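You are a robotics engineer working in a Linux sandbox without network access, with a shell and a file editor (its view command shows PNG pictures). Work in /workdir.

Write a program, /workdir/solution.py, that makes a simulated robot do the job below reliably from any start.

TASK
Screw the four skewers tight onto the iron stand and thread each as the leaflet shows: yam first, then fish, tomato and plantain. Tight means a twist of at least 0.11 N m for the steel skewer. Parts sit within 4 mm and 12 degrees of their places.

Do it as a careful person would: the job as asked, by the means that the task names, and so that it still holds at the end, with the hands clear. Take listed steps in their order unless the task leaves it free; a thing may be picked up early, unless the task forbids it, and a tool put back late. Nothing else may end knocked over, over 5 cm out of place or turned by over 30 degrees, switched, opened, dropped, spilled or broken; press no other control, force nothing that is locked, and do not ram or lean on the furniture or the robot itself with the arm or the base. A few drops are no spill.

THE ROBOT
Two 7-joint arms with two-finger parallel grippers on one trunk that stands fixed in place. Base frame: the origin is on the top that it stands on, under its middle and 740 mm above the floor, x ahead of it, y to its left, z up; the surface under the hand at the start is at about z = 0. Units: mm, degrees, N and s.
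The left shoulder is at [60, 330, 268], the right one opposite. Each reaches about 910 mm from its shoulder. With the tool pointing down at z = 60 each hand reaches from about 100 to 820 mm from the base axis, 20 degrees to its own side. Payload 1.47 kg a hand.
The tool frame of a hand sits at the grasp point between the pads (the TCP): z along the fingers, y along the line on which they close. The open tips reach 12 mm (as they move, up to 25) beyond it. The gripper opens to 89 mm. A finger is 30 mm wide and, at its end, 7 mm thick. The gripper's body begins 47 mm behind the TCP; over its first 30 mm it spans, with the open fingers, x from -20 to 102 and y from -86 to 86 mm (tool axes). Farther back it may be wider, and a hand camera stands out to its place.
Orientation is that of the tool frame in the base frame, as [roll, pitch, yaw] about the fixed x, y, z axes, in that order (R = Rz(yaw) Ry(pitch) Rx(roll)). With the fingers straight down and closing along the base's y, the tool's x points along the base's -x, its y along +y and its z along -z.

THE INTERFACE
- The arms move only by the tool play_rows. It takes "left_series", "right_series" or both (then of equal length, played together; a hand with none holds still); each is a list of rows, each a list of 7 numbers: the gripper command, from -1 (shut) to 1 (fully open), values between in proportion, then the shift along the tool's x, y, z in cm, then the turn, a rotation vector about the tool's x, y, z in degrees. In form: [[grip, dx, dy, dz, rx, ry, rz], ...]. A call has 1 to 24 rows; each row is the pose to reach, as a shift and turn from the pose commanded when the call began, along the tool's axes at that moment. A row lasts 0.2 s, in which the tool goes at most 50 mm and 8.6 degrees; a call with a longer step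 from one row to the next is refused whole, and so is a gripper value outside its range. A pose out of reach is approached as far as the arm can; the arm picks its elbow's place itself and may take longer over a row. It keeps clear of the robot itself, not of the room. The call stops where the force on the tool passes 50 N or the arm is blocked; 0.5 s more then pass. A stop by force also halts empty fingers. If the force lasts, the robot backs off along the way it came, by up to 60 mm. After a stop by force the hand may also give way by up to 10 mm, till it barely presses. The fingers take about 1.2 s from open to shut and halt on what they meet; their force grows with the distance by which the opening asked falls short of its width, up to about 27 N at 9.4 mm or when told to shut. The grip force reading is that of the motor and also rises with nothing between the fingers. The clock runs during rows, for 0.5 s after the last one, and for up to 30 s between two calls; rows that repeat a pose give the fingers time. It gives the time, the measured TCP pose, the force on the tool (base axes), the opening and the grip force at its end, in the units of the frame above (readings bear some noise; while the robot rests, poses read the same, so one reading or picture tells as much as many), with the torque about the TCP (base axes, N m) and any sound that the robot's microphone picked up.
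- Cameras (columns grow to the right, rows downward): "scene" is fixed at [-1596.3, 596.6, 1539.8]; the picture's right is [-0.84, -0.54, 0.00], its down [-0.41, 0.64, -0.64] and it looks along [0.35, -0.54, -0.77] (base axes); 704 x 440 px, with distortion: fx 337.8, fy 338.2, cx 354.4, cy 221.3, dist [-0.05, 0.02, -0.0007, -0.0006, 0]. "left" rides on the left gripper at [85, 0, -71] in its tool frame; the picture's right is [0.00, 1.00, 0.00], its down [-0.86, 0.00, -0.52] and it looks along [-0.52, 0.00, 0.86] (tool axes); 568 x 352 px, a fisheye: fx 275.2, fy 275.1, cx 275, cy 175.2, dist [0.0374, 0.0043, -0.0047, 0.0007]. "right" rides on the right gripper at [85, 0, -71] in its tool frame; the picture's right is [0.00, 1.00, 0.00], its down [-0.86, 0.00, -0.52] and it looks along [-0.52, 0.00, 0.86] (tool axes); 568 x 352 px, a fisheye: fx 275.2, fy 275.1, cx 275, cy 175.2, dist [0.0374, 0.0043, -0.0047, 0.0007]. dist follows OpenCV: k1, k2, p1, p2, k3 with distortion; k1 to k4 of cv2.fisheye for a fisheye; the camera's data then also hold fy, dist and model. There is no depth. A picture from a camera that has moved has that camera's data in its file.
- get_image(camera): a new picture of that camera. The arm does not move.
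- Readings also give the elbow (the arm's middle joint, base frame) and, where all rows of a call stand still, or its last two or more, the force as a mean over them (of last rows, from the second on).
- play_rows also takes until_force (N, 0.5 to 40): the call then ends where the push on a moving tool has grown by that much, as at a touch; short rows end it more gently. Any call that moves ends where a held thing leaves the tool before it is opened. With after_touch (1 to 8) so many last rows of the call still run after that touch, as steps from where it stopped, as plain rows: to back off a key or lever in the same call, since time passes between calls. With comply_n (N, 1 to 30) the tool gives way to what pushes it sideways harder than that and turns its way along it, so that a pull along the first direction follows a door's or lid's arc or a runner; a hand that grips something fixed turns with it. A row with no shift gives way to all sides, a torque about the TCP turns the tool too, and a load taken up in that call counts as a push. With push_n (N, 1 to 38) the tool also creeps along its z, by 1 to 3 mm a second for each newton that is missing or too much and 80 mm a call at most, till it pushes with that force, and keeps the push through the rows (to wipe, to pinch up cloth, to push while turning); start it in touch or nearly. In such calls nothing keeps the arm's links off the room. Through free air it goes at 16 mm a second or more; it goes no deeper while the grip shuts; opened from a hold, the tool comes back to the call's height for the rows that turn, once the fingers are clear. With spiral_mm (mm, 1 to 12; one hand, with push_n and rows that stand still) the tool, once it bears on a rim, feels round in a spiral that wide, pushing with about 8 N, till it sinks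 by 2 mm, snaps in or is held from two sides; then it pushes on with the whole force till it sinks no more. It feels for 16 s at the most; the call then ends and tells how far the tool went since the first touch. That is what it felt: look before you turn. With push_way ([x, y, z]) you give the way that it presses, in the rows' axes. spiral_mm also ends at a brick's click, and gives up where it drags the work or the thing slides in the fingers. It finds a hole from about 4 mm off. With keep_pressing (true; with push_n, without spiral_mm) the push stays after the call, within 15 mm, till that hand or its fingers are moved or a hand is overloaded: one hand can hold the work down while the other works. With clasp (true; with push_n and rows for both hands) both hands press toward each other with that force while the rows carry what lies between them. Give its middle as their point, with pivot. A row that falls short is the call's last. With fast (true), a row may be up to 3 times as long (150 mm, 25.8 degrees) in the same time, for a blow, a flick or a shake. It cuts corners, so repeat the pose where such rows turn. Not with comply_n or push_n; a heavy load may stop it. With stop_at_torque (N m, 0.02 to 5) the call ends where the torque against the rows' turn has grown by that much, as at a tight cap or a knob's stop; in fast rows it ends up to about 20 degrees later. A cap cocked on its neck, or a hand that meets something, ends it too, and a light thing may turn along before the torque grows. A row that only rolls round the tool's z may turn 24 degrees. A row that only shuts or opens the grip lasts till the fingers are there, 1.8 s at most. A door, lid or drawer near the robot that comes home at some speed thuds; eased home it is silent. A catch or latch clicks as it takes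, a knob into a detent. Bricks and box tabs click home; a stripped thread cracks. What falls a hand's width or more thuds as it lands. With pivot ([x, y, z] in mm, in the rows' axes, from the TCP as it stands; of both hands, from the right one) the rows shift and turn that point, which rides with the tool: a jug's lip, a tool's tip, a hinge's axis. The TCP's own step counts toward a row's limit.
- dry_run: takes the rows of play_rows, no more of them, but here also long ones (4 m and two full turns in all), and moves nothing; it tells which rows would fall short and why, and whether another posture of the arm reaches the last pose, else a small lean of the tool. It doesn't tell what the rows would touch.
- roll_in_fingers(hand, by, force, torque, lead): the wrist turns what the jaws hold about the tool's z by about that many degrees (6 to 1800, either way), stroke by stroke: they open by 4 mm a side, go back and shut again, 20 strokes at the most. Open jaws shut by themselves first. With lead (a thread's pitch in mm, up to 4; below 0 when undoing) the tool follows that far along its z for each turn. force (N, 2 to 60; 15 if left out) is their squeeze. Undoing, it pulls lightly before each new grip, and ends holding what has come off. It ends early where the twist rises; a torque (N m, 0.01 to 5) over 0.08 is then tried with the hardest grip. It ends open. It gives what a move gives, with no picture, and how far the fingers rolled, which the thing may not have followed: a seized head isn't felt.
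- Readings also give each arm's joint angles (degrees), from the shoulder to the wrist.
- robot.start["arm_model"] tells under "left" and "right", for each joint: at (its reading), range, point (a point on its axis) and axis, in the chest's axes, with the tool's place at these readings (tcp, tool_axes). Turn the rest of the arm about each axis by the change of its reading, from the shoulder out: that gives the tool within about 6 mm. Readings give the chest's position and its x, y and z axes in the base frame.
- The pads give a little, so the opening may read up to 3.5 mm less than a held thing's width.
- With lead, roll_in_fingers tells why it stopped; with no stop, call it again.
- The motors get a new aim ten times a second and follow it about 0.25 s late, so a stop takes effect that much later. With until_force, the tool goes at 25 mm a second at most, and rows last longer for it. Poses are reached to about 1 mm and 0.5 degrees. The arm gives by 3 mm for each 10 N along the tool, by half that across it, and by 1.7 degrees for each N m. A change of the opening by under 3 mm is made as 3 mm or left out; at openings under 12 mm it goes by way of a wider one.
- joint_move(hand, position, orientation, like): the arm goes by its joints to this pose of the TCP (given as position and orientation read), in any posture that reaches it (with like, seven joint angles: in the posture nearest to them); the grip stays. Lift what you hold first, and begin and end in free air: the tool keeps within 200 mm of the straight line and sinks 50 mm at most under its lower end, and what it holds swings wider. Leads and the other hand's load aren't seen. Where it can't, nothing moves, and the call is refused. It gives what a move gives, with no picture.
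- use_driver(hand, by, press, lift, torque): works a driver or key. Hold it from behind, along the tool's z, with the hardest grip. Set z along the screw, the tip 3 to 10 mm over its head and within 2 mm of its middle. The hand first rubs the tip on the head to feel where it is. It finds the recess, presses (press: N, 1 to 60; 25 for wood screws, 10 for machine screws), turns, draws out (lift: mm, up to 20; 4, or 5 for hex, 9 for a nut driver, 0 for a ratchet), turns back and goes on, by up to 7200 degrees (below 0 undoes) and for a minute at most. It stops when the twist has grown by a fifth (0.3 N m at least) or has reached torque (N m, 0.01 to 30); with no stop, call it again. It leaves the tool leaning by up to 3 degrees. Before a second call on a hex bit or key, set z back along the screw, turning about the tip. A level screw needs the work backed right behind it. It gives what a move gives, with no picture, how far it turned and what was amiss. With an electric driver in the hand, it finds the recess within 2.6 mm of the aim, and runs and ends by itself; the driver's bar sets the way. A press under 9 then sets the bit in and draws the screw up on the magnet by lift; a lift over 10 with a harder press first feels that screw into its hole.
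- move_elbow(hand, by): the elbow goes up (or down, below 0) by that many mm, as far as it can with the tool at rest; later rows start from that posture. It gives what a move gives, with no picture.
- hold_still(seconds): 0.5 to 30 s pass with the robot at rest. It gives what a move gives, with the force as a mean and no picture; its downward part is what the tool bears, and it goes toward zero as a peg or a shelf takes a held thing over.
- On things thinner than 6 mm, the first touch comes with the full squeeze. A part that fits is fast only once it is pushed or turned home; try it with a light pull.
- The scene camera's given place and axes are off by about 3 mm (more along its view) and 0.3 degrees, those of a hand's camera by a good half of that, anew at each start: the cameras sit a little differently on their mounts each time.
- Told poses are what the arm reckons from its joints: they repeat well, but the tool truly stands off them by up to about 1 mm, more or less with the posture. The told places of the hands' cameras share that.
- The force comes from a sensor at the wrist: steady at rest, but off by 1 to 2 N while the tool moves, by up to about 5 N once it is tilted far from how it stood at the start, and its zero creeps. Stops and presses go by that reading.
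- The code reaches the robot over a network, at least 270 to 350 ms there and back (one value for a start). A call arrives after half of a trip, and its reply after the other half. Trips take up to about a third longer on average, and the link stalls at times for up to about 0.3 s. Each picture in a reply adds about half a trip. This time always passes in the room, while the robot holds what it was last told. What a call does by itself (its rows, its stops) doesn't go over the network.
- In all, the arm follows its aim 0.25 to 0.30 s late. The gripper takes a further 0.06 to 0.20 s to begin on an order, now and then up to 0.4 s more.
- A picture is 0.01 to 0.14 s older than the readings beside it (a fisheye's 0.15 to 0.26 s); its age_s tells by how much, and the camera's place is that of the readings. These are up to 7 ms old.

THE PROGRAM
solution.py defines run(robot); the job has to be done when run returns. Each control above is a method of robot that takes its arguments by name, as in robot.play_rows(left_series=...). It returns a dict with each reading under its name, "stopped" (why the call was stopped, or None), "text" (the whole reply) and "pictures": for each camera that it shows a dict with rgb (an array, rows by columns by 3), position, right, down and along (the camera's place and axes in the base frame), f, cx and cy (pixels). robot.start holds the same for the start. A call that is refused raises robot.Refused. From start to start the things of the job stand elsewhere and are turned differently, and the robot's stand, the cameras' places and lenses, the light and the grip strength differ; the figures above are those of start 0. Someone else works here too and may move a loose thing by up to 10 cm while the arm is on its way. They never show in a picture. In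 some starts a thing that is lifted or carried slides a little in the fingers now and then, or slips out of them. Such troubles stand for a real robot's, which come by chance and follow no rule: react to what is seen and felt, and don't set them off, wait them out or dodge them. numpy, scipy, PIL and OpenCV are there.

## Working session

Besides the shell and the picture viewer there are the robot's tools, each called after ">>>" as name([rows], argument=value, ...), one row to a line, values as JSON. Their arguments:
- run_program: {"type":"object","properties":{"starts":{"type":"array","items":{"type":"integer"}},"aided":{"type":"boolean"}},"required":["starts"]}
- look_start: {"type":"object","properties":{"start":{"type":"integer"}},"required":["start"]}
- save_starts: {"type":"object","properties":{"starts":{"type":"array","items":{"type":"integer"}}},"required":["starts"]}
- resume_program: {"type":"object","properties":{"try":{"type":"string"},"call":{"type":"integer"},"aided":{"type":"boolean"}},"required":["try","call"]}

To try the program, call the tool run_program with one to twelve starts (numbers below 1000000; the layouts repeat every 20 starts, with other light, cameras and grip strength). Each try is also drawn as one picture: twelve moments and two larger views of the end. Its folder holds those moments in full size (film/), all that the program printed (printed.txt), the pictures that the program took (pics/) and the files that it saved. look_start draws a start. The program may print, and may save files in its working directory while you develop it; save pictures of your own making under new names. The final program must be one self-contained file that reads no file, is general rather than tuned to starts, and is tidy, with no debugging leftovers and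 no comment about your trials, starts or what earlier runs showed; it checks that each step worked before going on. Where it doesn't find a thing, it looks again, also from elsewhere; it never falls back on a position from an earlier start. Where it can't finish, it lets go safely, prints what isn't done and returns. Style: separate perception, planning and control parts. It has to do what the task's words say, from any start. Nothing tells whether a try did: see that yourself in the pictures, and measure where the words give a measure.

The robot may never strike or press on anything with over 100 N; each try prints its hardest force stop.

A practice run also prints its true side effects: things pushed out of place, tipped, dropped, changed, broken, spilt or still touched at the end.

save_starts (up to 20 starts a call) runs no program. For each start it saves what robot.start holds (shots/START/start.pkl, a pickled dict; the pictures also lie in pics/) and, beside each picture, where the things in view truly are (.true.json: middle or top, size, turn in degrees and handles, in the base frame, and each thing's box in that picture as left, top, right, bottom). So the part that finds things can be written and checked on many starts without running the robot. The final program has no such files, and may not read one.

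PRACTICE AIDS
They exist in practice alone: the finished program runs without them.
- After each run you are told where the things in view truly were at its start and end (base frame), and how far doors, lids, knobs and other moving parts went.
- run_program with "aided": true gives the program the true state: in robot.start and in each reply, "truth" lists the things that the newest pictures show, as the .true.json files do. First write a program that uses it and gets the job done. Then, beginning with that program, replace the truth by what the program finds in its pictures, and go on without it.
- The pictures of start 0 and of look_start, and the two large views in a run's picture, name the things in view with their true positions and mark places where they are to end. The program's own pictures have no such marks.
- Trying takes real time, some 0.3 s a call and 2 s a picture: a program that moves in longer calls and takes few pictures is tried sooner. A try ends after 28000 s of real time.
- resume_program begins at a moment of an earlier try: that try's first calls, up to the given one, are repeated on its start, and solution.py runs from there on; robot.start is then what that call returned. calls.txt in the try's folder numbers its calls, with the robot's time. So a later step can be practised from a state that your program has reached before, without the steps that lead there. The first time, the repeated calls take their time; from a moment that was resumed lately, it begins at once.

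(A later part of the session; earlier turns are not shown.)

```bash
cd /workdir && cat src/p2_stand.py src/p3_parts.py
```

```text
# ---- the stand -----------------------------------------------------------------------


@dataclass
class Stand:
    centre: np.ndarray
    yaw: float

    def stud(self, index):
        return self.centre + STUD_CIRCLE * heading(self.yaw + 45 + 90 * index)


def rim_pixels(view, centre):
    """Pixels of the rim's upper outer edge, wherever it borders on the lighter top."""
    directions = heading(np.arange(0, 360, 3.0))
    radii = RIM_RADIUS + np.arange(-9, 9.01, 0.25)
    grey, seen = view.sample(lifted(centre + directions[:, None] * radii[:, None], RIM_HEIGHT), view.grey)
    slope = ndimage.gaussian_filter1d(grey, 3, axis=1, order=1, mode="nearest")
    wall_hidden = directions @ (view.place[:2] - centre) < RIM_RADIUS
    edge = []
    for direction, profile, rise, usable in zip(directions, grey, slope, seen.all(1) & wall_hidden):
        index = 12 + int(np.argmax(rise[12:-12]))
        if usable and profile[index + 10:].mean() > 1.6 * profile[:index - 9].mean() + 6:
            edge.append(centre + direction * (radii[index] + 0.25 * peak_offset(rise, index)))
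    return view.pixels(lifted(np.reshape(edge, (-1, 2)), RIM_HEIGHT))


def rim_misfit(view, pixels, centre):
    return np.linalg.norm(view.on_level(pixels, RIM_HEIGHT) - centre, axis=1) - RIM_RADIUS


def locate_stand(view, near, reach=12.0):
    """The centre of the stand from its rim, or None where too little of the rim shows."""
    places, votes = ring_votes(view, view.red, near, reach, RIM_HEIGHT, (RIM_RADIUS + 6, RIM_RADIUS - 6), 0.6, 3.0)
    if votes.max() < 0.35:
        return None
    centre = places[np.unravel_index(np.argmax(votes), votes.shape)]
    for _ in range(2):
        pixels = rim_pixels(view, centre)
        if len(pixels) < 30:
            return None
        fit = optimize.least_squares(lambda x: rim_misfit(view, pixels, x[:2]) - x[2], [*centre, 0.0],
                                     loss="cauchy", f_scale=0.4)
        centre = fit.x[:2]
    return centre if np.sum(np.abs(fit.fun) < 1.0) >= 30 and abs(fit.x[2]) < 3.5 else None


def fit_camera_mount(views, near):
    """The camera's error on its mount and the stand's centre, from views of the rim with the hand turned."""
    rims = []
    for view in views:
        centre = locate_stand(view, near, 20.0)
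        if centre is not None:
            rims.append((view, rim_pixels(view, centre)))
    if len(rims) < max(3, len(views) - 1):
        return None
    usual_error = np.array([2.5, 2.5, 2.5, 0.2, 0.2, 0.2])

    def misfit(x):
        for view, _ in rims:
            view.correct(x[2:])
        rim = np.concatenate([rim_misfit(view, pixels, x[:2]) for view, pixels in rims])
        return np.concatenate([rim, 2.0 * x[2:] / usual_error])

    fit = optimize.least_squares(misfit, [*near, *np.zeros(6)], loss="soft_l1", f_scale=1.0)
    if np.median(np.abs(misfit(fit.x))) > 0.6:
        return None
    return fit.x[2:], fit.x[:2]


def stud_shine(view, studs):
    """How strongly a bare steel stud shows on the dark dish at each of these places (n, 2)."""
    rings = studs[:, None] + np.concatenate([radius * heading(np.arange(0, 360, 45)) for radius in (1.0, 2.5, 8.0)])
    shine = 0.0
    for z in np.linspace(BOSS_TOP + 3, STUD_TOP, 4):
        light, seen = view.sample(lifted(rings, z), view.red)
        shine += seen.all(1) * np.clip(light[:, :16] - np.median(light[:, 16:], 1)[:, None], 0, 0.8).mean(1)
    return shine / 2


def rod_edges(view, places, lowest, tip):
    """How strongly both edges of an upright rod show at each of these places (n, 2), from a height to its tip."""
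    away = places - view.place[:2]
    across = (away / np.linalg.norm(away, axis=1)[:, None])[:, None, ::-1] * [1, -1]
    heights = np.linspace(lowest + 3, tip - 8, 16)
    edges = []
    for side in (across, -across):
        outline = np.repeat(places[:, None] + ROD_RADIUS * side, len(heights), 1)
        edges.append(np.tanh(np.linalg.norm(edge_step(view, view.logs, outline, side, heights), axis=-1) / 0.5))
    return np.minimum(*edges).mean(1)


def stand_yaw(views, centre, near, reach, stack_tops):
    """The stand's turn, and the evidence for it, from its bare studs (stack top None) and its skewers."""
    yaws = near + np.arange(-reach, reach + 0.01, 0.25)
    evidence = np.zeros(len(yaws))
    for view in views:
        for index, top in enumerate(stack_tops):
            studs = centre + STUD_CIRCLE * heading(yaws + 45 + 90 * index)
            side_on = np.clip(np.linalg.norm(studs - view.place[:2], axis=1) / 60, 0, 1)
            evidence += stud_shine(view, studs) if top is None else side_on * rod_edges(view, studs, top, MOUNTED_TIP)
    evidence = ndimage.gaussian_filter1d(evidence, 3, mode="nearest") / len(views)
    return float(yaws[np.argmax(evidence)]), float(evidence.max() - np.median(evidence))


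# ---- loose skewers and pieces of food --------------------------------------------------


LEAST_OUTLINE = {YAM: 0.55, FISH: 0.33, TOMATO: 0.75, PLANTAIN: 0.6}


@dataclass(eq=False)
class Skewer:
    place: np.ndarray
    quality: float
    floor: float = TRAY_FLOOR


@dataclass(eq=False)
class Piece:
    food: Food
    place: np.ndarray
    yaw: float
    quality: float
    pinkness: float
    floor: float = TRAY_FLOOR


def steel_image(view):
    """Light where steel shows against the teal tray, the dark stand or shade."""
    return 2 * view.red - view.logs[..., 1]


def ring_colours(view, centre, radii, z):
    """Log colours (n, 3) on rings round a centre."""
    rings = centre + np.array(radii)[:, None, None] * heading(np.arange(0, 360, 10))
    return view.sample(lifted(rings, z), view.logs)[0].reshape(-1, 3)


def tints(logs):
    """Warmth (red over green) and yellowness (green over blue) of log colours."""
    return logs[..., 0] - logs[..., 1], logs[..., 1] - logs[..., 2]


def find_standing_skewers(view, near, reach, floor=TRAY_FLOOR):
    """The upright skewers, found by the tops of their feet."""
    steel, z = steel_image(view), floor + FOOT_HEIGHT
    places, votes = ring_votes(view, steel, near, reach, z, (FOOT_RADIUS - 3, FOOT_RADIUS + 3), 0.35, 1.5)
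    found = []
    for guess in peaks(places, votes, 0.55, 13):
        centre, quality = fit_disc(view, steel, guess, z, FOOT_RADIUS, 0.25)
        warmth, yellowness = tints(np.median(ring_colours(view, centre, [6.0, 8.0], z), 0))
        around = np.percentile(tints(ring_colours(view, centre, [15.0], z))[0], 75)
        if quality > 0.55 and -0.12 < warmth < 0.25 and yellowness < 0.35:
            rod = rod_edges(view, centre + 0.75 * NUDGES, z + 5, floor + SKEWER_LENGTH).max()
            if rod > 0.5 or quality > 0.8 and around < warmth - 0.05:
                found.append(Skewer(centre, quality, floor))
    return found


def food_round(view, hole, z, pale):
    """The food whose colours lie round a hole (or None), and how pink it is. Pale flesh is taken as told."""
    warmths, yellows = tints(ring_colours(view, hole, [5.0, 7.0, 9.0, 11.0], z))
    if np.percentile(warmths - yellows, 75) > 0.45:
        return TOMATO, 0.0
    logs = ring_colours(view, hole, [6.5, 8.0, 9.5, 11.0], z)
    warmths, yellows = tints(logs)
    red, warmth, yellowness = np.median(logs[:, 0]), np.median(warmths), np.median(yellows)
    if np.mean(np.abs(logs[:, 0] - red) < 0.4) < 0.88 or warmth < -0.05 or yellowness < 0:
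        return None, 0.0
    glare = (np.exp(red) / 261) ** 4
    marbling = np.percentile(warmths, 90) - np.percentile(warmths, 10)
    return PLANTAIN if warmth + yellowness > 0.85 - 0.37 * glare else pale, float(warmth + 2 * marbling - yellowness)


def side_outline(food, yaws):
    """Points and outward normals (yaws, n, 2) round a piece, in four runs of equal length."""
    angles = np.arange(-41.25, 315, 7.5)
    if not food.square:
        normals = heading(angles + yaws[:, None])
        return food.width / 2 * normals, normals
    sides = np.round(angles / 90) * 90 + yaws[:, None]
    along = wrap(angles, 90) / 45 * 11.0
    return 15.2 * heading(sides) + along[:, None] * heading(sides + 90), heading(sides)


def fit_outline(view, food, centre, floor):
    """The turn of a piece, and how much of its outline shows (0 to 1)."""
    yaws = np.arange(-45.0, 45.0, 3.0) if food.square else np.zeros(1)
    points, normals = side_outline(food, yaws)
    facing = np.sum(normals * (view.place[:2] - centre - points), -1) / (view.place[2] - floor)
    if food is TOMATO:
        z = floor + food.height / 2 - 5.5 * np.tanh(facing)
    else:
        z = np.where(facing > 0, floor + 3, floor + food.height - 3)
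    steps = np.stack([edge_step(view, view.logs, centre + points + slack * normals, normals, z, 1.5)
                      for slack in (-1.5, -0.5, 0.5, 1.5)])
    if food is FISH:
        warmth, yellowness = tints(steps)
        strength = np.tanh((warmth - yellowness) / 0.15)
    else:
        strength = np.tanh(np.linalg.norm(steps, axis=-1) / 0.45)
    scores = strength.reshape(4, len(yaws), 4, -1).mean(3).max(0).mean(1)
    scores = ndimage.gaussian_filter1d(scores, 2.0, mode="wrap")
    return float(yaws[np.argmax(scores)]), float(scores.max())


def fit_hole(view, near, top):
    return fit_disc(view, -view.red, near, top - 1.0, HOLE_RADIUS, 0.25)


def find_pieces(view, near, reach, pale, floor=TRAY_FLOOR):
    """The pieces of food that lie with their holes upright."""
    z = floor + 22.0
    places, votes = ring_votes(view, view.red, near, reach, z, (7.0, 1.0), 0.4, 1.25)
    found = []
    for guess in peaks(places, votes, 0.7, 13):
        food, pinkness = food_round(view, guess, z, pale)
        if food is None:
            continue
        top = floor + food.height
        centre, hole = fit_hole(view, view.on_level(view.pixels(at(guess, z)), top - 1), top)
        if hole < 0.75:
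            continue
        yaw, outline = fit_outline(view, food, centre, floor)
        if outline > LEAST_OUTLINE[food]:
            found.append(Piece(food, centre, yaw, hole + outline, pinkness, floor))
    return found


def slide_of_held(view, offset):
    """How far a held piece has slid down from the tool offset of its top's middle, and how well its hole shows."""
    fits = []
    for slide in (0.0, 4.0, 8.0, 12.0):
        top = view.from_tool(offset + slide * UP)
        centre, quality = fit_hole(view, top, top[2])
        fits.append((quality, view.to_tool(at(centre, top[2] - 1.0))))
    quality, seen = max(fits, key=lambda fit: fit[0])
    camera = view.to_tool(view.place)
    hole = camera + (seen - camera) * (offset[0] - camera[0]) / (seen[0] - camera[0])
    return hole[2] - 1.0 - offset[2], quality


def colour_match(logs, food):
    """Which of these log colours could be this food's."""
    warmth, yellowness = tints(logs)
    if food is TOMATO:
        return warmth > 0.9
    if food is PLANTAIN:
        return (yellowness > 0.6) & (warmth > 0.1) & (warmth < 0.85)
    if food is FISH:
        return (warmth > 0.03) & (warmth < 0.7) & (yellowness < warmth + 0.1)
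    return (warmth > -0.05) & (warmth < 0.3) & (yellowness > warmth + 0.1) & (yellowness < 0.6)


def shows_on_skewer(view, food, stud, top):
    """The share of a ring round a skewer, at the height of a piece's top, that has the food's colour."""
    radii, z = ([8.0, 10.0, 12.0], top - 7) if food is TOMATO else ([6.0, 8.5, 11.0], top)
    logs = ring_colours(view, stud, radii, z)
    dish = np.percentile(ring_colours(view, stud, [20.0, 24.0], BOSS_TOP)[:, 0], 25)
    return float(np.mean(colour_match(logs, food) & (logs[:, 0] > dish + 0.5)))
```

```bash
cd /workdir && cat src/p4_plan.py src/p5_hand.py
```

```text
# ======================================================================================
# Planning
# ======================================================================================

SHOULDERS = {"left": np.array([60.0, 330.0]), "right": np.array([60.0, -330.0])}
USUAL_YAW = {"left": 90.0, "right": -90.0}
OTHER_SIDE = {"left": "right", "right": "left"}

TRAVEL_HEIGHT = 192.0
WRIST_BEHIND_TCP = 247.0
PAD_MIDDLE = np.array([0.0, 0.0, 16.0])
PAD_CORNER = np.array([-15.0, 0.0, 25.0])

# The skewers go on from the far side, so that the leaning hand always has a free way to the next foot.
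MOUNTING_ORDER = (2, 3, 1, 0)
FOOT_LEAN, FOOT_YAW, FOOT_STROKE = 45.0, 80.0, 28.0
FOOT_OPENING, FOOT_GRIP_HEIGHT = 36.0, 18.5
ROD_OPENING, ROD_GRIP_HEIGHT = 28.0, 91.0


@dataclass
class Pose:
    position: np.ndarray
    yaw: float
    lean: float = 0.0

    @property
    def axes(self):
        return hand_axes(self.yaw, self.lean)

    def point(self, offset):
        return self.position + self.axes @ offset

    def shifted(self, vector):
        return Pose(self.position + vector, self.yaw, self.lean)

    def at_height(self, z):
        return Pose(at(self.position, z), self.yaw, self.lean)

    def towards(self, goal, share):
        return Pose(self.position + share * (goal.position - self.position),
                    self.yaw + share * (goal.yaw - self.yaw), self.lean + share * (goal.lean - self.lean))


@dataclass
class Grip:
    thing: object
    pose: Pose
    opening: float
    merit: float


def pose_putting(offset, point, yaw, lean=0.0):
    """The pose that puts a point of the tool frame on a place."""
    return Pose(point - hand_axes(yaw, lean) @ offset, yaw, lean)


def middle_yaw(side, place):
    """The yaw at which the wrist stands in the middle of its range over a place."""
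    return bearing(place[:2] - SHOULDERS[side]) + 2 * USUAL_YAW[side]


def wrist_yaws(side, place, yaws):
    """Those of the yaws that the wrist can take over a place, counted as its range runs."""
    middle = middle_yaw(side, place)
    return [middle + off for off in wrap(np.asarray(yaws, float) - middle) if abs(off) <= 160]


def wrist_radius(side, pose):
    return apart(pose.point(np.array([0.0, 0.0, -WRIST_BEHIND_TCP])), SHOULDERS[side])


@lru_cache(maxsize=None)
def hand_skin(gap):
    """Points on the outside of the hand, in its tool frame."""
    points = []
    for low, high in hand_boxes(gap):
        lines = [np.linspace(a, b, int((b - a) / 5) + 2) for a, b in zip(low, high)]
        grid = np.stack(np.meshgrid(*lines), -1).reshape(-1, 3)
        points.append(grid[((grid == low) | (grid == high)).any(1)])
    return np.concatenate(points)


def clearance(pose, gap, posts):
    """The least distance between the hand and posts, each an upright cylinder (x, y, radius, top)."""
    skin = pose.position + hand_skin(gap) @ pose.axes.T
    least = 50.0
    for x, y, radius, top in posts:
        low = skin[skin[:, 2] < top + least]
        if len(low):
            aside, above = np.hypot(low[:, 0] - x, low[:, 1] - y) - radius, low[:, 2] - top
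            least = min(least, np.hypot(np.maximum(aside, 0), np.maximum(above, 0)).min())
    return least


def posts_of(thing):
    if isinstance(thing, Skewer):
        return [(*thing.place, FOOT_RADIUS, thing.floor + FOOT_HEIGHT),
                (*thing.place, ROD_RADIUS, thing.floor + SKEWER_LENGTH)]
    return [(*thing.place, thing.food.width / 2 + 2 * thing.food.square, thing.floor + thing.food.height)]


def posts_of_stand(stand, stack_tops):
    posts = [(*stand.centre, RIM_RADIUS, RIM_HEIGHT)]
    for index, top in enumerate(stack_tops):
        if top is not None:
            posts += [(*stand.stud(index), ROD_RADIUS, MOUNTED_TIP), (*stand.stud(index), 18.0, top)]
    return posts


def piece_grip_pose(piece, yaw, lean):
    """The pads round a piece, with their lowest corner 3 mm over its floor."""
    slope = np.radians(abs(lean))
    return pose_putting(PAD_MIDDLE, at(piece.place, piece.floor + 2 + 9 * np.cos(slope) + 15 * np.sin(slope)), yaw, lean)


def piece_grips(side, piece, posts):
    """The ways to take a piece. The hand leans only for one that lies too near its shoulder for an upright hand."""
    yaws = piece.yaw + np.arange(0, 360, 90) if piece.food.square else np.arange(0, 360, 15)
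    distance = apart(piece.place, SHOULDERS[side])
    grips = []
    for lean in (0.0,) if distance > 235 else (0.0, -12.0, -18.0, -24.0, -30.0):
        for yaw in wrist_yaws(side, piece.place, yaws):
            pose = piece_grip_pose(piece, yaw, lean)
            if wrist_radius(side, pose) < (228 if lean else 205):
                continue
            for slack in (14.0, 9.0):
                room = clearance(pose, piece.food.width + slack, posts)
                if room > 0.5:
                    merit = (min(room, 5) + slack / 2 - abs(lean) / 2 + min(distance, 235) / 20 + distance / 500
                             - abs(yaw - USUAL_YAW[side] * (2 if lean else 1)) / 90)
                    grips.append(Grip(piece, pose, piece.food.width + slack, merit))
                    break
    return grips


def threading_yaw(side, stand, index, grip_yaw):
    """The yaw that sets a piece square to the stand, and as nearly as may be the way round that it lay."""
    yaws = wrist_yaws(side, stand.stud(index), stand.yaw + np.arange(0, 360, 90))
    return min(yaws, key=lambda yaw: (abs(wrap(yaw - grip_yaw, 180)) > 45, abs(yaw - 0.8 * USUAL_YAW[side])))


def rod_grip_pose(side, skewer, posts):
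    """The upright hand round a loose skewer's rod, turned so that it has room."""
    def merit(pose):
        return min(clearance(pose, ROD_OPENING, posts), 8.0) - abs(pose.yaw - USUAL_YAW[side]) / 30

    yaws = wrist_yaws(side, skewer.place, np.arange(0, 360, 15))
    return max((Pose(at(skewer.place, skewer.floor + ROD_GRIP_HEIGHT), yaw) for yaw in yaws), key=merit)


def foot_grip_pose(stud, yaw, z=FOOT_GRIP_HEIGHT):
    """The leaning hand passes the rod and reaches the skewer's foot with the corners of its pads."""
    return pose_putting(PAD_CORNER, at(stud, z), yaw, FOOT_LEAN)


def foot_grip_yaw(stud, posts):
    """The yaw at which a tightening stroke begins, so that it has room all the way."""
    def merit(yaw):
        room = min(clearance(foot_grip_pose(stud, yaw - turned), FOOT_OPENING, posts) for turned in (0, FOOT_STROKE))
        return min(room, 12.0) - abs(yaw - FOOT_YAW) / 20

    return max(FOOT_YAW + np.arange(-30.0, 51.0, 5.0), key=merit)


def clear_height(start, end, posts, margin):
    """The top of the highest post within a margin of the way between two places."""
    way = np.linspace(start[:2], end[:2], 60)
    return max([top for x, y, radius, top in posts if np.hypot(*(way - (x, y)).T).min() < radius + margin], default=0.0)


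# ======================================================================================
# Control
# ======================================================================================

FULL_OPENING = 89.0
ROWS_A_CALL = 24
EASY_POSTURE = [13, -21, 0, 123, 0, 78, -167]


class Setback(Exception):
    """A step went wrong in a way that another try may mend."""


class Hand:
    """One arm with its gripper and camera. It keeps the commanded pose, to which all rows refer."""

    def __init__(self, robot, side):
        self.robot, self.side = robot, side
        self.read(robot.start)
        self.opening = min(self.gap, FULL_OPENING)
        self.aim = Pose(self.position, 0.0)
        self.settled = True
        self.adopt_measured()
        picture = robot.start["pictures"][side]
        self.mount = Mount(self.axes.T @ (picture["position"] - self.position), camera_axes(picture) @ self.axes)

    def read(self, reply):
        def reading(name):
            return np.array(reply[f"{self.side}_{name}"], float)

        self.position, self.axes = reading("position"), turn("xyz", reading("orientation"))
        self.force, self.moment, self.joints = reading("force"), reading("moment"), reading("joint angles")
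        self.gap, self.squeeze = float(reading("finger_gap")), float(reading("finger_force"))

    def adopt_measured(self):
        upright = self.axes @ hand_axes(0.0)
        yaw = self.aim.yaw + wrap(bearing(upright[:2, 1]) - 90 - self.aim.yaw)
        self.aim = Pose(self.position, yaw, bearing([upright[2, 2], -upright[2, 0]]))
        self.aim_axes = self.axes

    def point(self, offset):
        """Where the readings put a point of the tool frame."""
        return self.position + self.axes @ offset

    def holds(self):
        return self.squeeze > 0.9 and self.gap > max(self.opening, 2.5)

    def is_off_aim(self):
        twist = np.degrees(Rotation.from_matrix(self.aim_axes.T @ self.axes).magnitude())
        return np.linalg.norm(self.position - self.aim.position) > 6 or twist > 4

    def rows(self, poses):
        grip = 2 * self.opening / FULL_OPENING - 1
        rows = [[grip, *self.aim_axes.T @ (pose.position - self.aim.position) / 10,
                 *Rotation.from_matrix(self.aim_axes.T @ pose.axes).as_rotvec(degrees=True)] for pose in poses]
        return {f"{self.side}_series": np.round(rows, 4).tolist()}

    def play(self, poses, touch=None):
        """Play one call of rows. Tells whether they ran to their end or were stopped by the touch asked for."""
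        reply = self.robot.play_rows(**self.rows(poses), **({"until_force": touch} if touch else {}))
        self.read(reply)
        stop, last = reply["stopped"], poses[-1]
        self.settled = not stop and len(poses) > 1 and poses[-2] is last
        if stop and "as much as was asked" in stop:
            line = last.position - self.aim.position
            share = (self.position - self.aim.position) @ line / max(line @ line, 1e-6)
            self.aim = self.aim.towards(last, float(np.clip(share, 0, 1)))
            self.aim_axes = self.aim.axes
            return False
        self.aim, self.aim_axes = last, last.axes
        if stop or "out of reach" in reply["text"]:
            self.adopt_measured()
            raise Setback(f"the {self.side} hand {stop or 'fell short of its pose'}")
        if self.is_off_aim():
            self.rest()
            if self.is_off_aim():
                self.adopt_measured()
                raise Setback(f"the {self.side} hand stands off its pose")
        return True

    def move(self, goal, pace=35.0, turn_pace=8.0, touch=None, settle=False):
        """Go straight to a pose. With touch (N), stop at a push that large. Tells whether the hand got there."""
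        start = self.aim
        count = int(max(np.linalg.norm(goal.position - start.position) / pace,
                        np.hypot(goal.yaw - start.yaw, goal.lean - start.lean) / turn_pace)) + 1
        poses = [start.towards(goal, (row + 1) / count) for row in range(count)]
        poses += poses[-1:] * (2 * settle)
        return all(self.play(poses[row:row + ROWS_A_CALL], touch) for row in range(0, len(poses), ROWS_A_CALL))

    def shift(self, vector, **manner):
        return self.move(self.aim.shifted(vector), **manner)

    def to_height(self, z, **manner):
        return self.move(self.aim.at_height(z), **manner)

    def rise(self, z=TRAVEL_HEIGHT, **manner):
        if self.aim.position[2] < z - 1:
            self.to_height(z, **manner)

    def travel(self, goal, opening=None, height=TRAVEL_HEIGHT):
        """Up, across above the skewers' tips, and down."""
        if apart(goal.position, self.aim.position) > 4 or abs(goal.yaw - self.aim.yaw) > 6:
            self.rise(height)
            self.lift_elbow()
        self.opening = opening or self.opening
        if goal.position[2] < min(height, self.aim.position[2]) - 1:
            self.move(goal.at_height(min(height, self.aim.position[2])))
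        self.move(goal, settle=True)

    def roll(self, degrees, shift):
        """Turn the upright hand round its own axis; the yaw grows by these degrees."""
        self.move(Pose(self.aim.position + shift, self.aim.yaw + degrees), turn_pace=23.0)

    def rest(self):
        if not self.settled:
            self.play([self.aim] * 2)

    def set_opening(self, opening):
        self.opening = opening
        self.play([self.aim])

    def trim(self, offset, place, tolerance=0.5):
        """Bring a point of the tool frame over a place, as closely as the joints allow."""
        for _ in range(3):
            self.rest()
            error = place[:2] - self.point(offset)[:2]
            if np.linalg.norm(error) < tolerance:
                return
            self.shift(at(0.8 * error, 0.0), settle=True)

    def look(self):
        self.rest()
        picture = self.robot.get_image(camera=self.side)["pictures"][self.side]
        return View(picture, self.position, self.gap, self.mount)

    def look_from(self, pose, **way):
        self.travel(pose, **way)
        return self.look()

    def lift_elbow(self):
        """The elbow creeps sideways as the arm works; bring it back up before a joint runs out of range."""
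        if abs(self.joints[2]) > 40 and abs(self.joints[1]) > 15:
            self.read(self.robot.move_elbow(hand=self.side, by=200))
            self.settled = False

    def untangle(self):
        """Bring an arm whose elbow or wrist has swung over back into the usual posture."""
        if abs(self.joints[2]) > 90 or abs(self.joints[4]) > 100:
            with suppress(Setback):
                self.rise(260.0)
            goal = Pose(at((420.0, 0.75 * SHOULDERS[self.side][1]), 320.0), 0.0)
            self.read(self.robot.joint_move(hand=self.side, position=goal.position.tolist(),
                                            orientation=[180.0, 0.0, 180.0], like=EASY_POSTURE))
            self.aim, self.aim_axes, self.settled = goal, goal.axes, False

    def twist_about(self, place):
        """The torque on the tool about the upright axis through a place."""
        return self.moment[2] + np.cross(self.position - at(place, 0.0), self.force)[2] / 1000
```

```bash
cd /workdir && cat src/p6_job.py
```

```text
# ======================================================================================
# The job
# ======================================================================================

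TRIES = 5
TIGHT, SURELY_TIGHT = 0.11, 0.18
ENGAGED = BOSS_TOP + 5.5
LOWEST_OVER_SKEWER = MOUNTED_TIP - 43.0

SURVEY_HEIGHT = 240.0
SURVEY_PLACES = {"left": [(330, 160), (330, 30)], "right": [(330, -390), (330, -270), (330, -110)]}
SECOND_SURVEY_PLACES = {"left": [(270, 250), (270, 120), (270, -10), (360, 60)],
                        "right": [(300, -480), (280, -350), (280, -220), (360, -300)]}
PARKING = {"left": Pose(np.array([330.0, 350.0, 260.0]), 90.0), "right": Pose(np.array([330.0, -520.0, 260.0]), -90.0)}


def ground_in_sight(view):
    """The middle of the ground that a camera sees past the fingers."""
    return view.from_tool(np.array([-20.0, 0.0, 0.0]))[:2]


def kind_of(thing):
    return getattr(thing, "food", Skewer)


def merged(things):
    """One of each thing that several views show: of the kind that most of them tell, the one seen best."""
    things, kept = sorted(things, key=lambda thing: -thing.quality), []
    while things:
        same = [thing for thing in things if apart(thing.place, things[0].place) < 16]
        kinds = [kind_of(thing) for thing in same]
        kept.append(max(same, key=lambda thing: kinds.count(kind_of(thing))))
        things = [thing for thing in things if thing not in same]
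    return kept


def nearest(things, place, within):
    return min((thing for thing in things if apart(thing.place, place) < within),
               key=lambda thing: apart(thing.place, place), default=None)


class Job:
    def __init__(self, robot):
        self.hands = {side: Hand(robot, side) for side in SHOULDERS}
        self.stands = {}
        self.loose = []
        self.pale = {}
        self.stacks = [None] * 4
        self.twists = [0.0] * 4
        self.refused = []
        self.taken_at = {}
        self.free_places = []
        self.upset = False

    # ---- what is known -----------------------------------------------------------------

    def stack_tops(self):
        return [None if stack is None else BOSS_TOP + FOOT_HEIGHT + sum(food.height for food in stack)
                for stack in self.stacks]

    def posts(self, hand, but=None):
        return posts_of_stand(self.stands[hand.side], self.stack_tops()) + [
            post for thing in self.loose if thing is not but for post in posts_of(thing)]

    def all_of(self, kind):
        return [thing for thing in self.loose if kind_of(thing) is kind]

    def side_of(self, place):
        return "left" if place[1] > self.stands["right"].centre[1] else "right"

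    def use(self, side):
        """The hand of this side, with the other one out of its way."""
        self.park(self.hands[OTHER_SIDE[side]])
        self.hands[side].untangle()
        return self.hands[side]

    def park(self, hand):
        if apart(hand.aim.position, PARKING[hand.side].position) > 5:
            hand.travel(PARKING[hand.side], height=SURVEY_HEIGHT)

    # ---- looking -----------------------------------------------------------------------

    def survey_views(self, hand, again=False):
        places, yaw = (SECOND_SURVEY_PLACES, 0.0) if again else (SURVEY_PLACES, USUAL_YAW[hand.side])
        poses = [Pose(at(place, SURVEY_HEIGHT), yaw) for place in places[hand.side]]
        for pose in poses:
            pose.yaw = middle_yaw(hand.side, pose.position) + np.clip(yaw - middle_yaw(hand.side, pose.position), -160, 160)
        return [hand.look_from(pose, opening=FULL_OPENING) for pose in poses]

    def things_in(self, view, near, reach, side):
        found = find_pieces(view, near, reach, self.pale[side])
        if None in self.stacks:
            found += find_standing_skewers(view, near, reach)
        centre = self.stands[side].centre
        return [thing for thing in found if apart(thing.place, centre) > RIM_RADIUS + 5]

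    def take_stock(self, side, views):
        """Replace what is known of the loose things on one side of the stand by what these views show."""
        found = merged(thing for view in views for thing in self.things_in(view, ground_in_sight(view), 220, side))
        self.loose = [thing for thing in self.loose if self.side_of(thing.place) != side]
        self.loose += [thing for thing in found if self.side_of(thing.place) == side]

    def survey(self, side, again=False):
        hand = self.use(side)
        self.take_stock(side, self.survey_views(hand) + (self.survey_views(hand, True) if again else []))

    def find_stand(self, hand, views):
        for again in (False, True):
            views = self.survey_views(hand, True) if again else views
            for view in reversed(views):
                centre = locate_stand(view, ground_in_sight(view), 180.0)
                if centre is not None:
                    return centre
        raise Setback("the stand is nowhere to be seen")

    def calibrate(self, hand, near):
        """Measure the camera's seat on the hand, and the stand as this hand reckons it."""
        usual = USUAL_YAW[hand.side]
        for low in (130.0, 150.0, 170.0):
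            stations = ((low + 90, usual), (low, 1.94 * usual), (low, usual), (low, 0.0))
            views = [hand.look_from(Pose(at(near, z), yaw), height=z) for z, yaw in stations]
            fit = fit_camera_mount(views, near)
            if fit is not None:
                hand.mount.error, centre = fit
                self.stands[hand.side] = Stand(centre, stand_yaw(views, centre, 0.0, 45.0, self.stack_tops())[0])
                return
            near = self.find_stand(hand, views)
        raise Setback(f"the {hand.side} camera shows no clear rim of the stand")

    def first_look(self):
        for hand in self.hands.values():
            hand.untangle()
        views, centre = {}, None
        for side in ("right", "left"):
            hand = self.use(side)
            views[side] = self.survey_views(hand)
            centre = self.find_stand(hand, views[side]) if centre is None else centre
            self.calibrate(hand, centre)
            for view in views[side]:
                view.correct(hand.mount.error)

        def pinkness(side):
            self.pale[side] = YAM
            self.take_stock(side, views[side])
            return np.median([piece.pinkness for piece in self.all_of(YAM) if self.side_of(piece.place) == side] or [0])

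        self.pale[max(views, key=pinkness)] = FISH
        for side in views:
            self.take_stock(side, views[side])
        if any(len(self.all_of(kind)) != 4 for kind in (Skewer, *LAYERS)):
            for side in views:
                self.survey(side, again=True)

    def sight_stand(self, hand, height=TRAVEL_HEIGHT):
        """Measure the stand afresh from over its middle, following it if it has been moved."""
        stand = self.stands[hand.side]
        for attempt in range(4):
            poses = [Pose(at(stand.centre, height + 20 * attempt), share * USUAL_YAW[hand.side]) for share in (0.2, 1.0)]
            views = [hand.look_from(pose, height=height) for pose in poses]
            centres = [centre for centre in (locate_stand(view, stand.centre, 130.0) for view in views)
                       if centre is not None]
            if not centres:
                continue
            moved, stand.centre = apart(np.mean(centres, 0), stand.centre), np.mean(centres, 0)
            if moved < 10 and len(centres) == 2:
                stand.yaw = stand_yaw(views, stand.centre, stand.yaw, 44.0, self.stack_tops())[0]
                return
        raise Setback("the stand doesn't show clearly")

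    def stand_is_in_place(self, hand, view):
        stand = self.stands[hand.side]
        centre = locate_stand(view, stand.centre)
        return centre is not None and apart(centre, stand.centre) < 2.0

    def confirm(self, hand, thing):
        """Look at a thing from above it. Tells whether it is still there; if not, the side is surveyed again."""
        found = self.things_in(hand.look(), thing.place, 90, hand.side)
        self.loose += [other for other in found if nearest(self.loose, other.place, 16) is None]
        match = nearest([other for other in found if kind_of(other) is kind_of(thing)], thing.place, 6)
        if match is None:
            print("A part is no longer where it was seen; looking for it again.")
            self.survey(hand.side)
            return False
        vars(thing).update(vars(match))
        return True

    # ---- skewers -----------------------------------------------------------------------

    def take_skewer(self, hand):
        """Grip the skewer nearest to the stand by its rod. Gives the tool offset of its foot's underside."""
        for _ in range(TRIES):
            if not self.all_of(Skewer):
                self.survey(hand.side, again=True)
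            skewer = nearest(self.all_of(Skewer), self.stands[hand.side].centre, np.inf)
            if skewer is None:
                break
            pose = rod_grip_pose(hand.side, skewer, self.posts(hand, but=skewer))
            hand.travel(pose.at_height(175.0), opening=ROD_OPENING)
            if self.confirm(hand, skewer):
                return self.grip_rod(hand, skewer)
        raise Setback("no loose skewer is in sight")

    def grip_rod(self, hand, skewer):
        hand.move(Pose(at(skewer.place, 165.0), hand.aim.yaw))
        if not hand.to_height(skewer.floor + ROD_GRIP_HEIGHT, pace=5, touch=4.0):
            raise Setback("the fingers met something on their way down to a skewer")
        hand.trim(np.zeros(3), skewer.place, 0.7)
        hand.set_opening(0.0)
        view = hand.look()
        if not hand.holds():
            raise Setback("the fingers missed the skewer")
        self.loose.remove(skewer)
        self.taken_at[hand.side] = hand.aim
        centre, quality = fit_disc(view, steel_image(view), skewer.place, skewer.floor + FOOT_HEIGHT, FOOT_RADIUS, 0.25)
        place = (centre + skewer.place) / 2 if quality > 0.5 else skewer.place
        return view.to_tool(at(place, skewer.floor)) * [1, 0, 1]

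    def feel_down(self, hand, foot, place):
        """Lower a held skewer at a place till it goes no farther; gives the height of its foot there."""
        hand.rise(STUD_TOP + 11 + foot[2], pace=3)
        if not hand.move(pose_putting(foot, at(place, STUD_TOP + 10), hand.aim.yaw), pace=5, touch=4.0, settle=True):
            return hand.point(foot)[2]
        hand.trim(foot, place)
        for _ in range(3):
            before = hand.point(foot)[2]
            hand.to_height(BOSS_TOP - 2 + foot[2], pace=2, touch=2.5)
            if hand.point(foot)[2] < ENGAGED or hand.point(foot)[2] > before - 0.7:
                break
        if not hand.holds():
            raise Setback("the skewer slipped out of the fingers")
        if hand.point(foot)[2] < BOSS_TOP - 1:
            raise Setback("there is no stud under the skewer's foot")
        return hand.point(foot)[2]

    def seat_skewer(self, hand, index, foot):
        """Carry a held skewer to a stud and set its foot over the thread."""
        stand = self.stands[hand.side]
        height = max(175.0, clear_height(hand.position, stand.stud(index), self.posts(hand), 20.0) + foot[2] + 20)
        view = hand.look_from(pose_putting(foot, at(stand.stud(index), 70.0), USUAL_YAW[hand.side]), height=height)
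        if not hand.holds():
            raise Setback("the skewer slipped out of the fingers")
        if not self.stand_is_in_place(hand, view):
            self.sight_stand(hand, 250.0)
            hand.travel(pose_putting(foot, at(stand.stud(index), 70.0), USUAL_YAW[hand.side]), height=250.0)
        stud = stand.stud(index)
        if self.feel_down(hand, foot, stud) < ENGAGED:
            return
        # Well off the stud's middle the foot rests on its top, which shows how far the rod has slid in the fingers.
        foot = foot + [0, 0, np.clip(self.feel_down(hand, foot, stud + (6.0, 0.0)) - STUD_TOP, 0, 25)]
        if not any(self.feel_down(hand, foot, stud + 1.2 * nudge) < ENGAGED for nudge in NUDGES):
            raise Setback("the skewer's foot doesn't go over the stud")

    def spin_down(self, hand, index, strokes):
        """Run a seated skewer down its thread by the rod, yielding to its side forces between the strokes."""
        stud = self.stands[hand.side].stud(index)
        if hand.holds():
            stud = (stud + hand.position[:2]) / 2
            hand.set_opening(16.0)
            del self.taken_at[hand.side]
        else:
            hand.travel(Pose(at(stud, 175.0), USUAL_YAW[hand.side]), opening=16.0)
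        if not hand.move(Pose(at(stud, MOUNTED_TIP - 31), USUAL_YAW[hand.side]), pace=5, touch=4.0):
            hand.to_height(max(hand.aim.position[2], MOUNTED_TIP - 31) + 3)
        free = hand.force
        hand.roll(middle_yaw(hand.side, stud) + 130 - hand.aim.yaw, np.zeros(3))
        for stroke in range(strokes):
            hand.set_opening(0.0)
            if not hand.holds():
                raise Setback("the skewer isn't between the fingers")
            push = hand.force - free
            hand.roll(-260.0, np.zeros(3))
            push = np.clip(push + hand.force - free, -8, 8)
            hand.set_opening(16.0)
            hand.roll(260.0 if stroke < strokes - 1 else USUAL_YAW[hand.side] - hand.aim.yaw, at(0.15 * push, -0.5))

    def turn_foot(self, hand, stud, steps):
        """One tightening stroke with a fresh grip on the foot; gives the greatest twist that it met."""
        start = hand.twist_about(stud)
        hand.set_opening(0.0)
        if hand.gap < 2 * FOOT_RADIUS - 5:
            raise Setback("the fingers missed the skewer's foot")
        twists = []
        for step in steps:
            hand.move(pose_putting(PAD_CORNER, hand.aim.point(PAD_CORNER), hand.aim.yaw - step, FOOT_LEAN), turn_pace=2.5)
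            twists.append(hand.twist_about(stud))
        hand.set_opening(FOOT_OPENING)
        zeros = start + (hand.twist_about(stud) - start) * np.cumsum(steps) / sum(steps)
        return float(np.max(twists - zeros))

    def tighten(self, hand, index):
        """The rod is too thin to carry the twist, so the leaning hand takes the foot. Gives the twist reached."""
        stud = self.stands[hand.side].stud(index)
        others = [post for post in self.posts(hand)[1:] if apart(post, stud) > 5]
        yaw = foot_grip_yaw(stud, others)
        hand.rise(185.0)
        hand.lift_elbow()
        hand.opening = FOOT_OPENING
        hand.move(foot_grip_pose(stud, yaw, 165.0))
        hand.move(foot_grip_pose(stud, yaw, 45.0), pace=20)
        twists = []
        try:
            for grip in range(8):
                loose = max(twists, default=0.0) < 0.06 and grip != 1
                # The pads bite better at some angles on the knurled foot, so each grip starts at another.
                start = foot_grip_pose(stud, yaw if loose else yaw - 8 * (-grip % 3))
                if not hand.move(start, pace=5, touch=None if grip else 6.0):
                    raise Setback("the hand met something on its way to the skewer's foot")
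                hand.trim(PAD_CORNER, stud, 0.8)
                twists.append(self.turn_foot(hand, stud, [FOOT_STROKE] if loose else [4.0] * 3))
                if grip and max(twists[1:]) >= SURELY_TIGHT or grip == 3 and max(twists) < 0.06:
                    break
        finally:
            hand.set_opening(FOOT_OPENING)
            hand.shift(150.0 * UP)
            hand.move(Pose(at(stud, 200.0), USUAL_YAW[hand.side]))
        return max(twists)

    def mount(self, index):
        hand = self.use("left")
        if self.stacks[index] is None:
            self.seat_skewer(hand, index, self.take_skewer(hand))
            self.stacks[index] = []
            self.spin_down(hand, index, 6)
        else:
            self.sight_stand(hand)
            self.spin_down(hand, index, 3)
        self.twists[index] = self.tighten(hand, index)
        self.sight_stand(hand)
        if self.twists[index] < TIGHT:
            raise Setback(f"the skewer takes only {self.twists[index]:.2f} N m")

    # ---- food --------------------------------------------------------------------------

    def best_grip(self, hand, pieces):
        grips = [grip for piece in pieces for grip in piece_grips(hand.side, piece, self.posts(hand, but=piece))]
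        for grip in sorted(grips, key=lambda grip: -grip.merit):
            if not any(apart(grip.pose.position, pose.position) < 4 and abs(grip.pose.yaw - pose.yaw) < 40
                       and grip.pose.lean == pose.lean for pose in self.refused):
                return grip
        return None

    def approach_piece(self, food):
        """Bring a hand over the piece of this food that is best to take; gives the hand and its grip."""
        for _ in range(2 * TRIES):
            if not self.all_of(food):
                for side in SHOULDERS:
                    self.survey(side, again=True)
            if not self.all_of(food):
                raise Setback(f"no loose {food.name} is in sight")
            hand = self.use(self.side_of(self.all_of(food)[0].place))
            grip = self.best_grip(hand, self.all_of(food))
            if grip is None:
                break
            hand.travel(grip.pose.shifted(64.0 * UP), opening=grip.opening)
            if self.confirm(hand, grip.thing):
                closer = self.best_grip(hand, [grip.thing])
                if closer and abs(closer.pose.yaw - grip.pose.yaw) < 20 and closer.pose.lean == grip.pose.lean:
                    return hand, closer
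        raise Setback(f"the hand finds no way to take a piece of {food.name}")

    def close_gently(self, hand, food):
        """Close in steps till the pads press with a few newtons, which leaves no dent. Fish is wider one way."""
        for short in ([-3.2] if food is FISH else []) + [0.0, 0.7, 1.5]:
            if hand.opening - (food.gentle_opening - short) < 3:
                hand.set_opening(food.width + 4)
            hand.set_opening(food.gentle_opening - short)
            if hand.squeeze > 3.0:
                return
        raise Setback(f"the fingers closed on no {food.name}")

    def grip_piece(self, hand, grip):
        """Go down round a piece and close the fingers on it."""
        piece, low = grip.thing, grip.pose.position[2]
        hand.opening = grip.opening
        self.refused.append(grip.pose)
        hand.move(grip.pose.shifted(32.0 * UP), settle=True)
        hand.trim(PAD_MIDDLE, piece.place, 1.0)
        if not hand.to_height(low, pace=5, touch=4.0):
            if hand.position[2] > low + 8:
                raise Setback(f"the fingers met something on their way down to the {piece.food.name}")
            hand.shift(1.5 * UP)
        self.refused.pop()
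        self.close_gently(hand, piece.food)
        self.loose.remove(piece)
        self.taken_at[hand.side] = hand.aim

    def hole_in_hand(self, hand, piece):
        """The tool offset of the middle of a gripped piece's top."""
        view, top = hand.look(), piece.floor + piece.food.height
        expected = view.from_tool(view.to_tool(at(piece.place, top)) * [1, 0, 1])
        hole, quality = fit_hole(view, expected, top)
        if quality < 0.55:
            raise Setback(f"the hole of the gripped {piece.food.name} doesn't show")
        place = (hole + piece.place) / 2 if apart(hole, expected) < 2 else hole
        return view.to_tool(at(place, top)) * [1, 0, 1]

    def set_down(self, hand, pose):
        """Lower what the hand holds till it stands or the hand is at this pose, and let go."""
        hand.move(pose.shifted(-1.0 * UP), pace=4, touch=3.0)
        hand.set_opening(hand.gap + 14)
        del self.taken_at[hand.side]
        hand.rise()

    def bring_within_reach(self, hand, grip):
        """Move a piece that only a leaning hand can take to a place where another one lay."""
        piece = grip.thing
        places = [place for place in self.free_places if nearest(self.loose, place, 45) is None
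                  and self.side_of(place) == hand.side and apart(place, SHOULDERS[hand.side]) > 225]
        if not places:
            raise Setback(f"there is no free place for the {piece.food.name}")
        place = min(places, key=lambda place: apart(place, piece.place))
        self.grip_piece(hand, grip)
        goal = hand.aim.shifted(at(place - piece.place, TRAY_FLOOR - piece.floor))
        hand.travel(goal.shifted(40.0 * UP), height=goal.position[2] + 40)
        self.set_down(hand, goal)
        self.loose.append(replace(piece, place=place, floor=TRAY_FLOOR))

    def take_piece(self, food):
        hand, grip = self.approach_piece(food)
        if grip.pose.lean:
            self.bring_within_reach(hand, grip)
            return self.take_piece(food)
        self.grip_piece(hand, grip)
        if grip.thing.floor == TRAY_FLOOR:
            self.free_places.append(grip.thing.place)
        return hand, self.hole_in_hand(hand, grip.thing)

    def lower_over_tip(self, hand, underside, release):
        """Lower a held piece round the rod. Tells whether the tip went into its hole."""
        free = hand.force
        for _ in range(6):
            if hand.to_height(release, pace=5, touch=2.5):
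                return True
            push, depth = hand.force - free, MOUNTED_TIP - hand.point(underside)[2]
            if push[2] > 1.5 and not 7 < depth < 18:
                break
            hand.shift(at(np.clip(0.4 * push[:2], -1, 1), 0.0))
        return depth >= 18

    def slip_on(self, hand, index, food, hole):
        """Carry a held piece to a skewer, lower it round the rod as far as the hand can follow, and let go."""
        stand = self.stands[hand.side]
        yaw = threading_yaw(hand.side, stand, index, hand.aim.yaw)
        view = hand.look_from(pose_putting(hole, at(stand.stud(index), 0.0), yaw).at_height(TRAVEL_HEIGHT))
        if not hand.holds():
            raise Setback(f"the {food.name} slipped out of the fingers")
        slide, quality = slide_of_held(view, hole)
        underside = hole + [0, 0, food.height + (np.clip(slide, 0, 16) if quality > 0.5 else 0)]
        if not self.stand_is_in_place(hand, view):
            self.sight_stand(hand)
            yaw = threading_yaw(hand.side, stand, index, yaw)
        release = max(LOWEST_OVER_SKEWER, self.stack_tops()[index] + 1.5 + underside[2])
        for nudge in NUDGES:
            place = stand.stud(index) + 2.5 * nudge
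            hand.move(pose_putting(underside, at(place, MOUNTED_TIP + 8), yaw), pace=15, settle=True)
            hand.trim(underside, place, 0.7)
            if self.lower_over_tip(hand, underside, release):
                if food.square:
                    hand.set_opening(hand.gap + 3)  # It slides down between the pads, which keep it from spinning.
                hand.set_opening(food.width + 9)
                del self.taken_at[hand.side]
                return
            hand.rise(MOUNTED_TIP + 8 + underside[2])
        raise Setback(f"the {food.name} doesn't go over the skewer's tip")

    def sits_on_skewer(self, hand, index, food):
        stud, top = self.stands[hand.side].stud(index), self.stack_tops()[index] + food.height
        poses = hand.aim.at_height(TRAVEL_HEIGHT), Pose(at(stud, TRAVEL_HEIGHT), 0.2 * USUAL_YAW[hand.side])
        return any(shows_on_skewer(hand.look_from(pose), food, stud, top) > 0.62 for pose in poses)

    def thread(self, index, food):
        hand, hole = self.take_piece(food)
        self.slip_on(hand, index, food, hole)
        if not self.sits_on_skewer(hand, index, food):
            raise Setback(f"the {food.name} doesn't show on its skewer")
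        self.stacks[index].append(food)

    # ---- the whole ---------------------------------------------------------------------

    def free_hands(self):
        """Put what a hand still holds back where it was taken, open the fingers and lift the hands."""
        for hand in self.hands.values():
            if hand.position[2] > TRAVEL_HEIGHT - 20:
                hand.untangle()
            pose = self.taken_at.get(hand.side)
            if pose is not None and hand.holds():
                hand.travel(pose.shifted(25.0 * UP), height=250.0)
                self.set_down(hand, pose)
            self.taken_at.pop(hand.side, None)
            if hand.aim.position[2] < TRAVEL_HEIGHT:
                hand.set_opening(max(hand.opening, hand.gap + 10 * hand.holds()))
                hand.rise()

    def persist(self, step, *arguments):
        """Try a step till it works, looking round afresh after each setback. Tells whether it worked."""
        for _ in range(TRIES):
            try:
                if self.upset:
                    self.free_hands()
                    for side in self.pale:
                        self.survey(side)
                self.upset = False
                step(*arguments)
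                return True
            except Setback as setback:
                print(f"Setback: {setback}.")
                self.upset = True
        return False

    def thread_layer(self, food):
        below = list(LAYERS[:LAYERS.index(food)])
        side = self.side_of(self.all_of(food)[0].place) if self.all_of(food) else "left"
        self.persist(lambda: self.sight_stand(self.use(side)))
        for index in MOUNTING_ORDER:
            if self.stacks[index] == below:
                self.persist(self.thread, index, food)

    def work(self):
        if not self.persist(self.first_look):
            return
        for index in MOUNTING_ORDER:
            self.persist(self.mount, index)
        for food in LAYERS:
            self.thread_layer(food)

    def leave(self):
        self.free_hands()
        for hand in self.hands.values():
            self.park(hand)

    def undone(self):
        for number, index in enumerate(MOUNTING_ORDER, 1):
            stack = self.stacks[index]
            if stack is None:
                yield f"skewer {number} is not on the stand and bears no food"
                continue
            if self.twists[index] < TIGHT:
                yield f"skewer {number} is not tight"
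            if len(stack) < len(LAYERS):
                yield f"skewer {number} lacks " + ", ".join(food.name for food in LAYERS[len(stack):])


def run(robot):
    job = Job(robot)
    for part in (job.work, job.leave):
        try:
            part()
        except (Setback, robot.Refused) as trouble:
            print(f"Stopped: {trouble}.")
    undone = list(job.undone())
    twists = ", ".join(f"{job.twists[index]:.2f}" for index in MOUNTING_ORDER)
    print("Not done: " + "; ".join(undone) + "." if undone else f"Done. The skewers took {twists} N m.")
```

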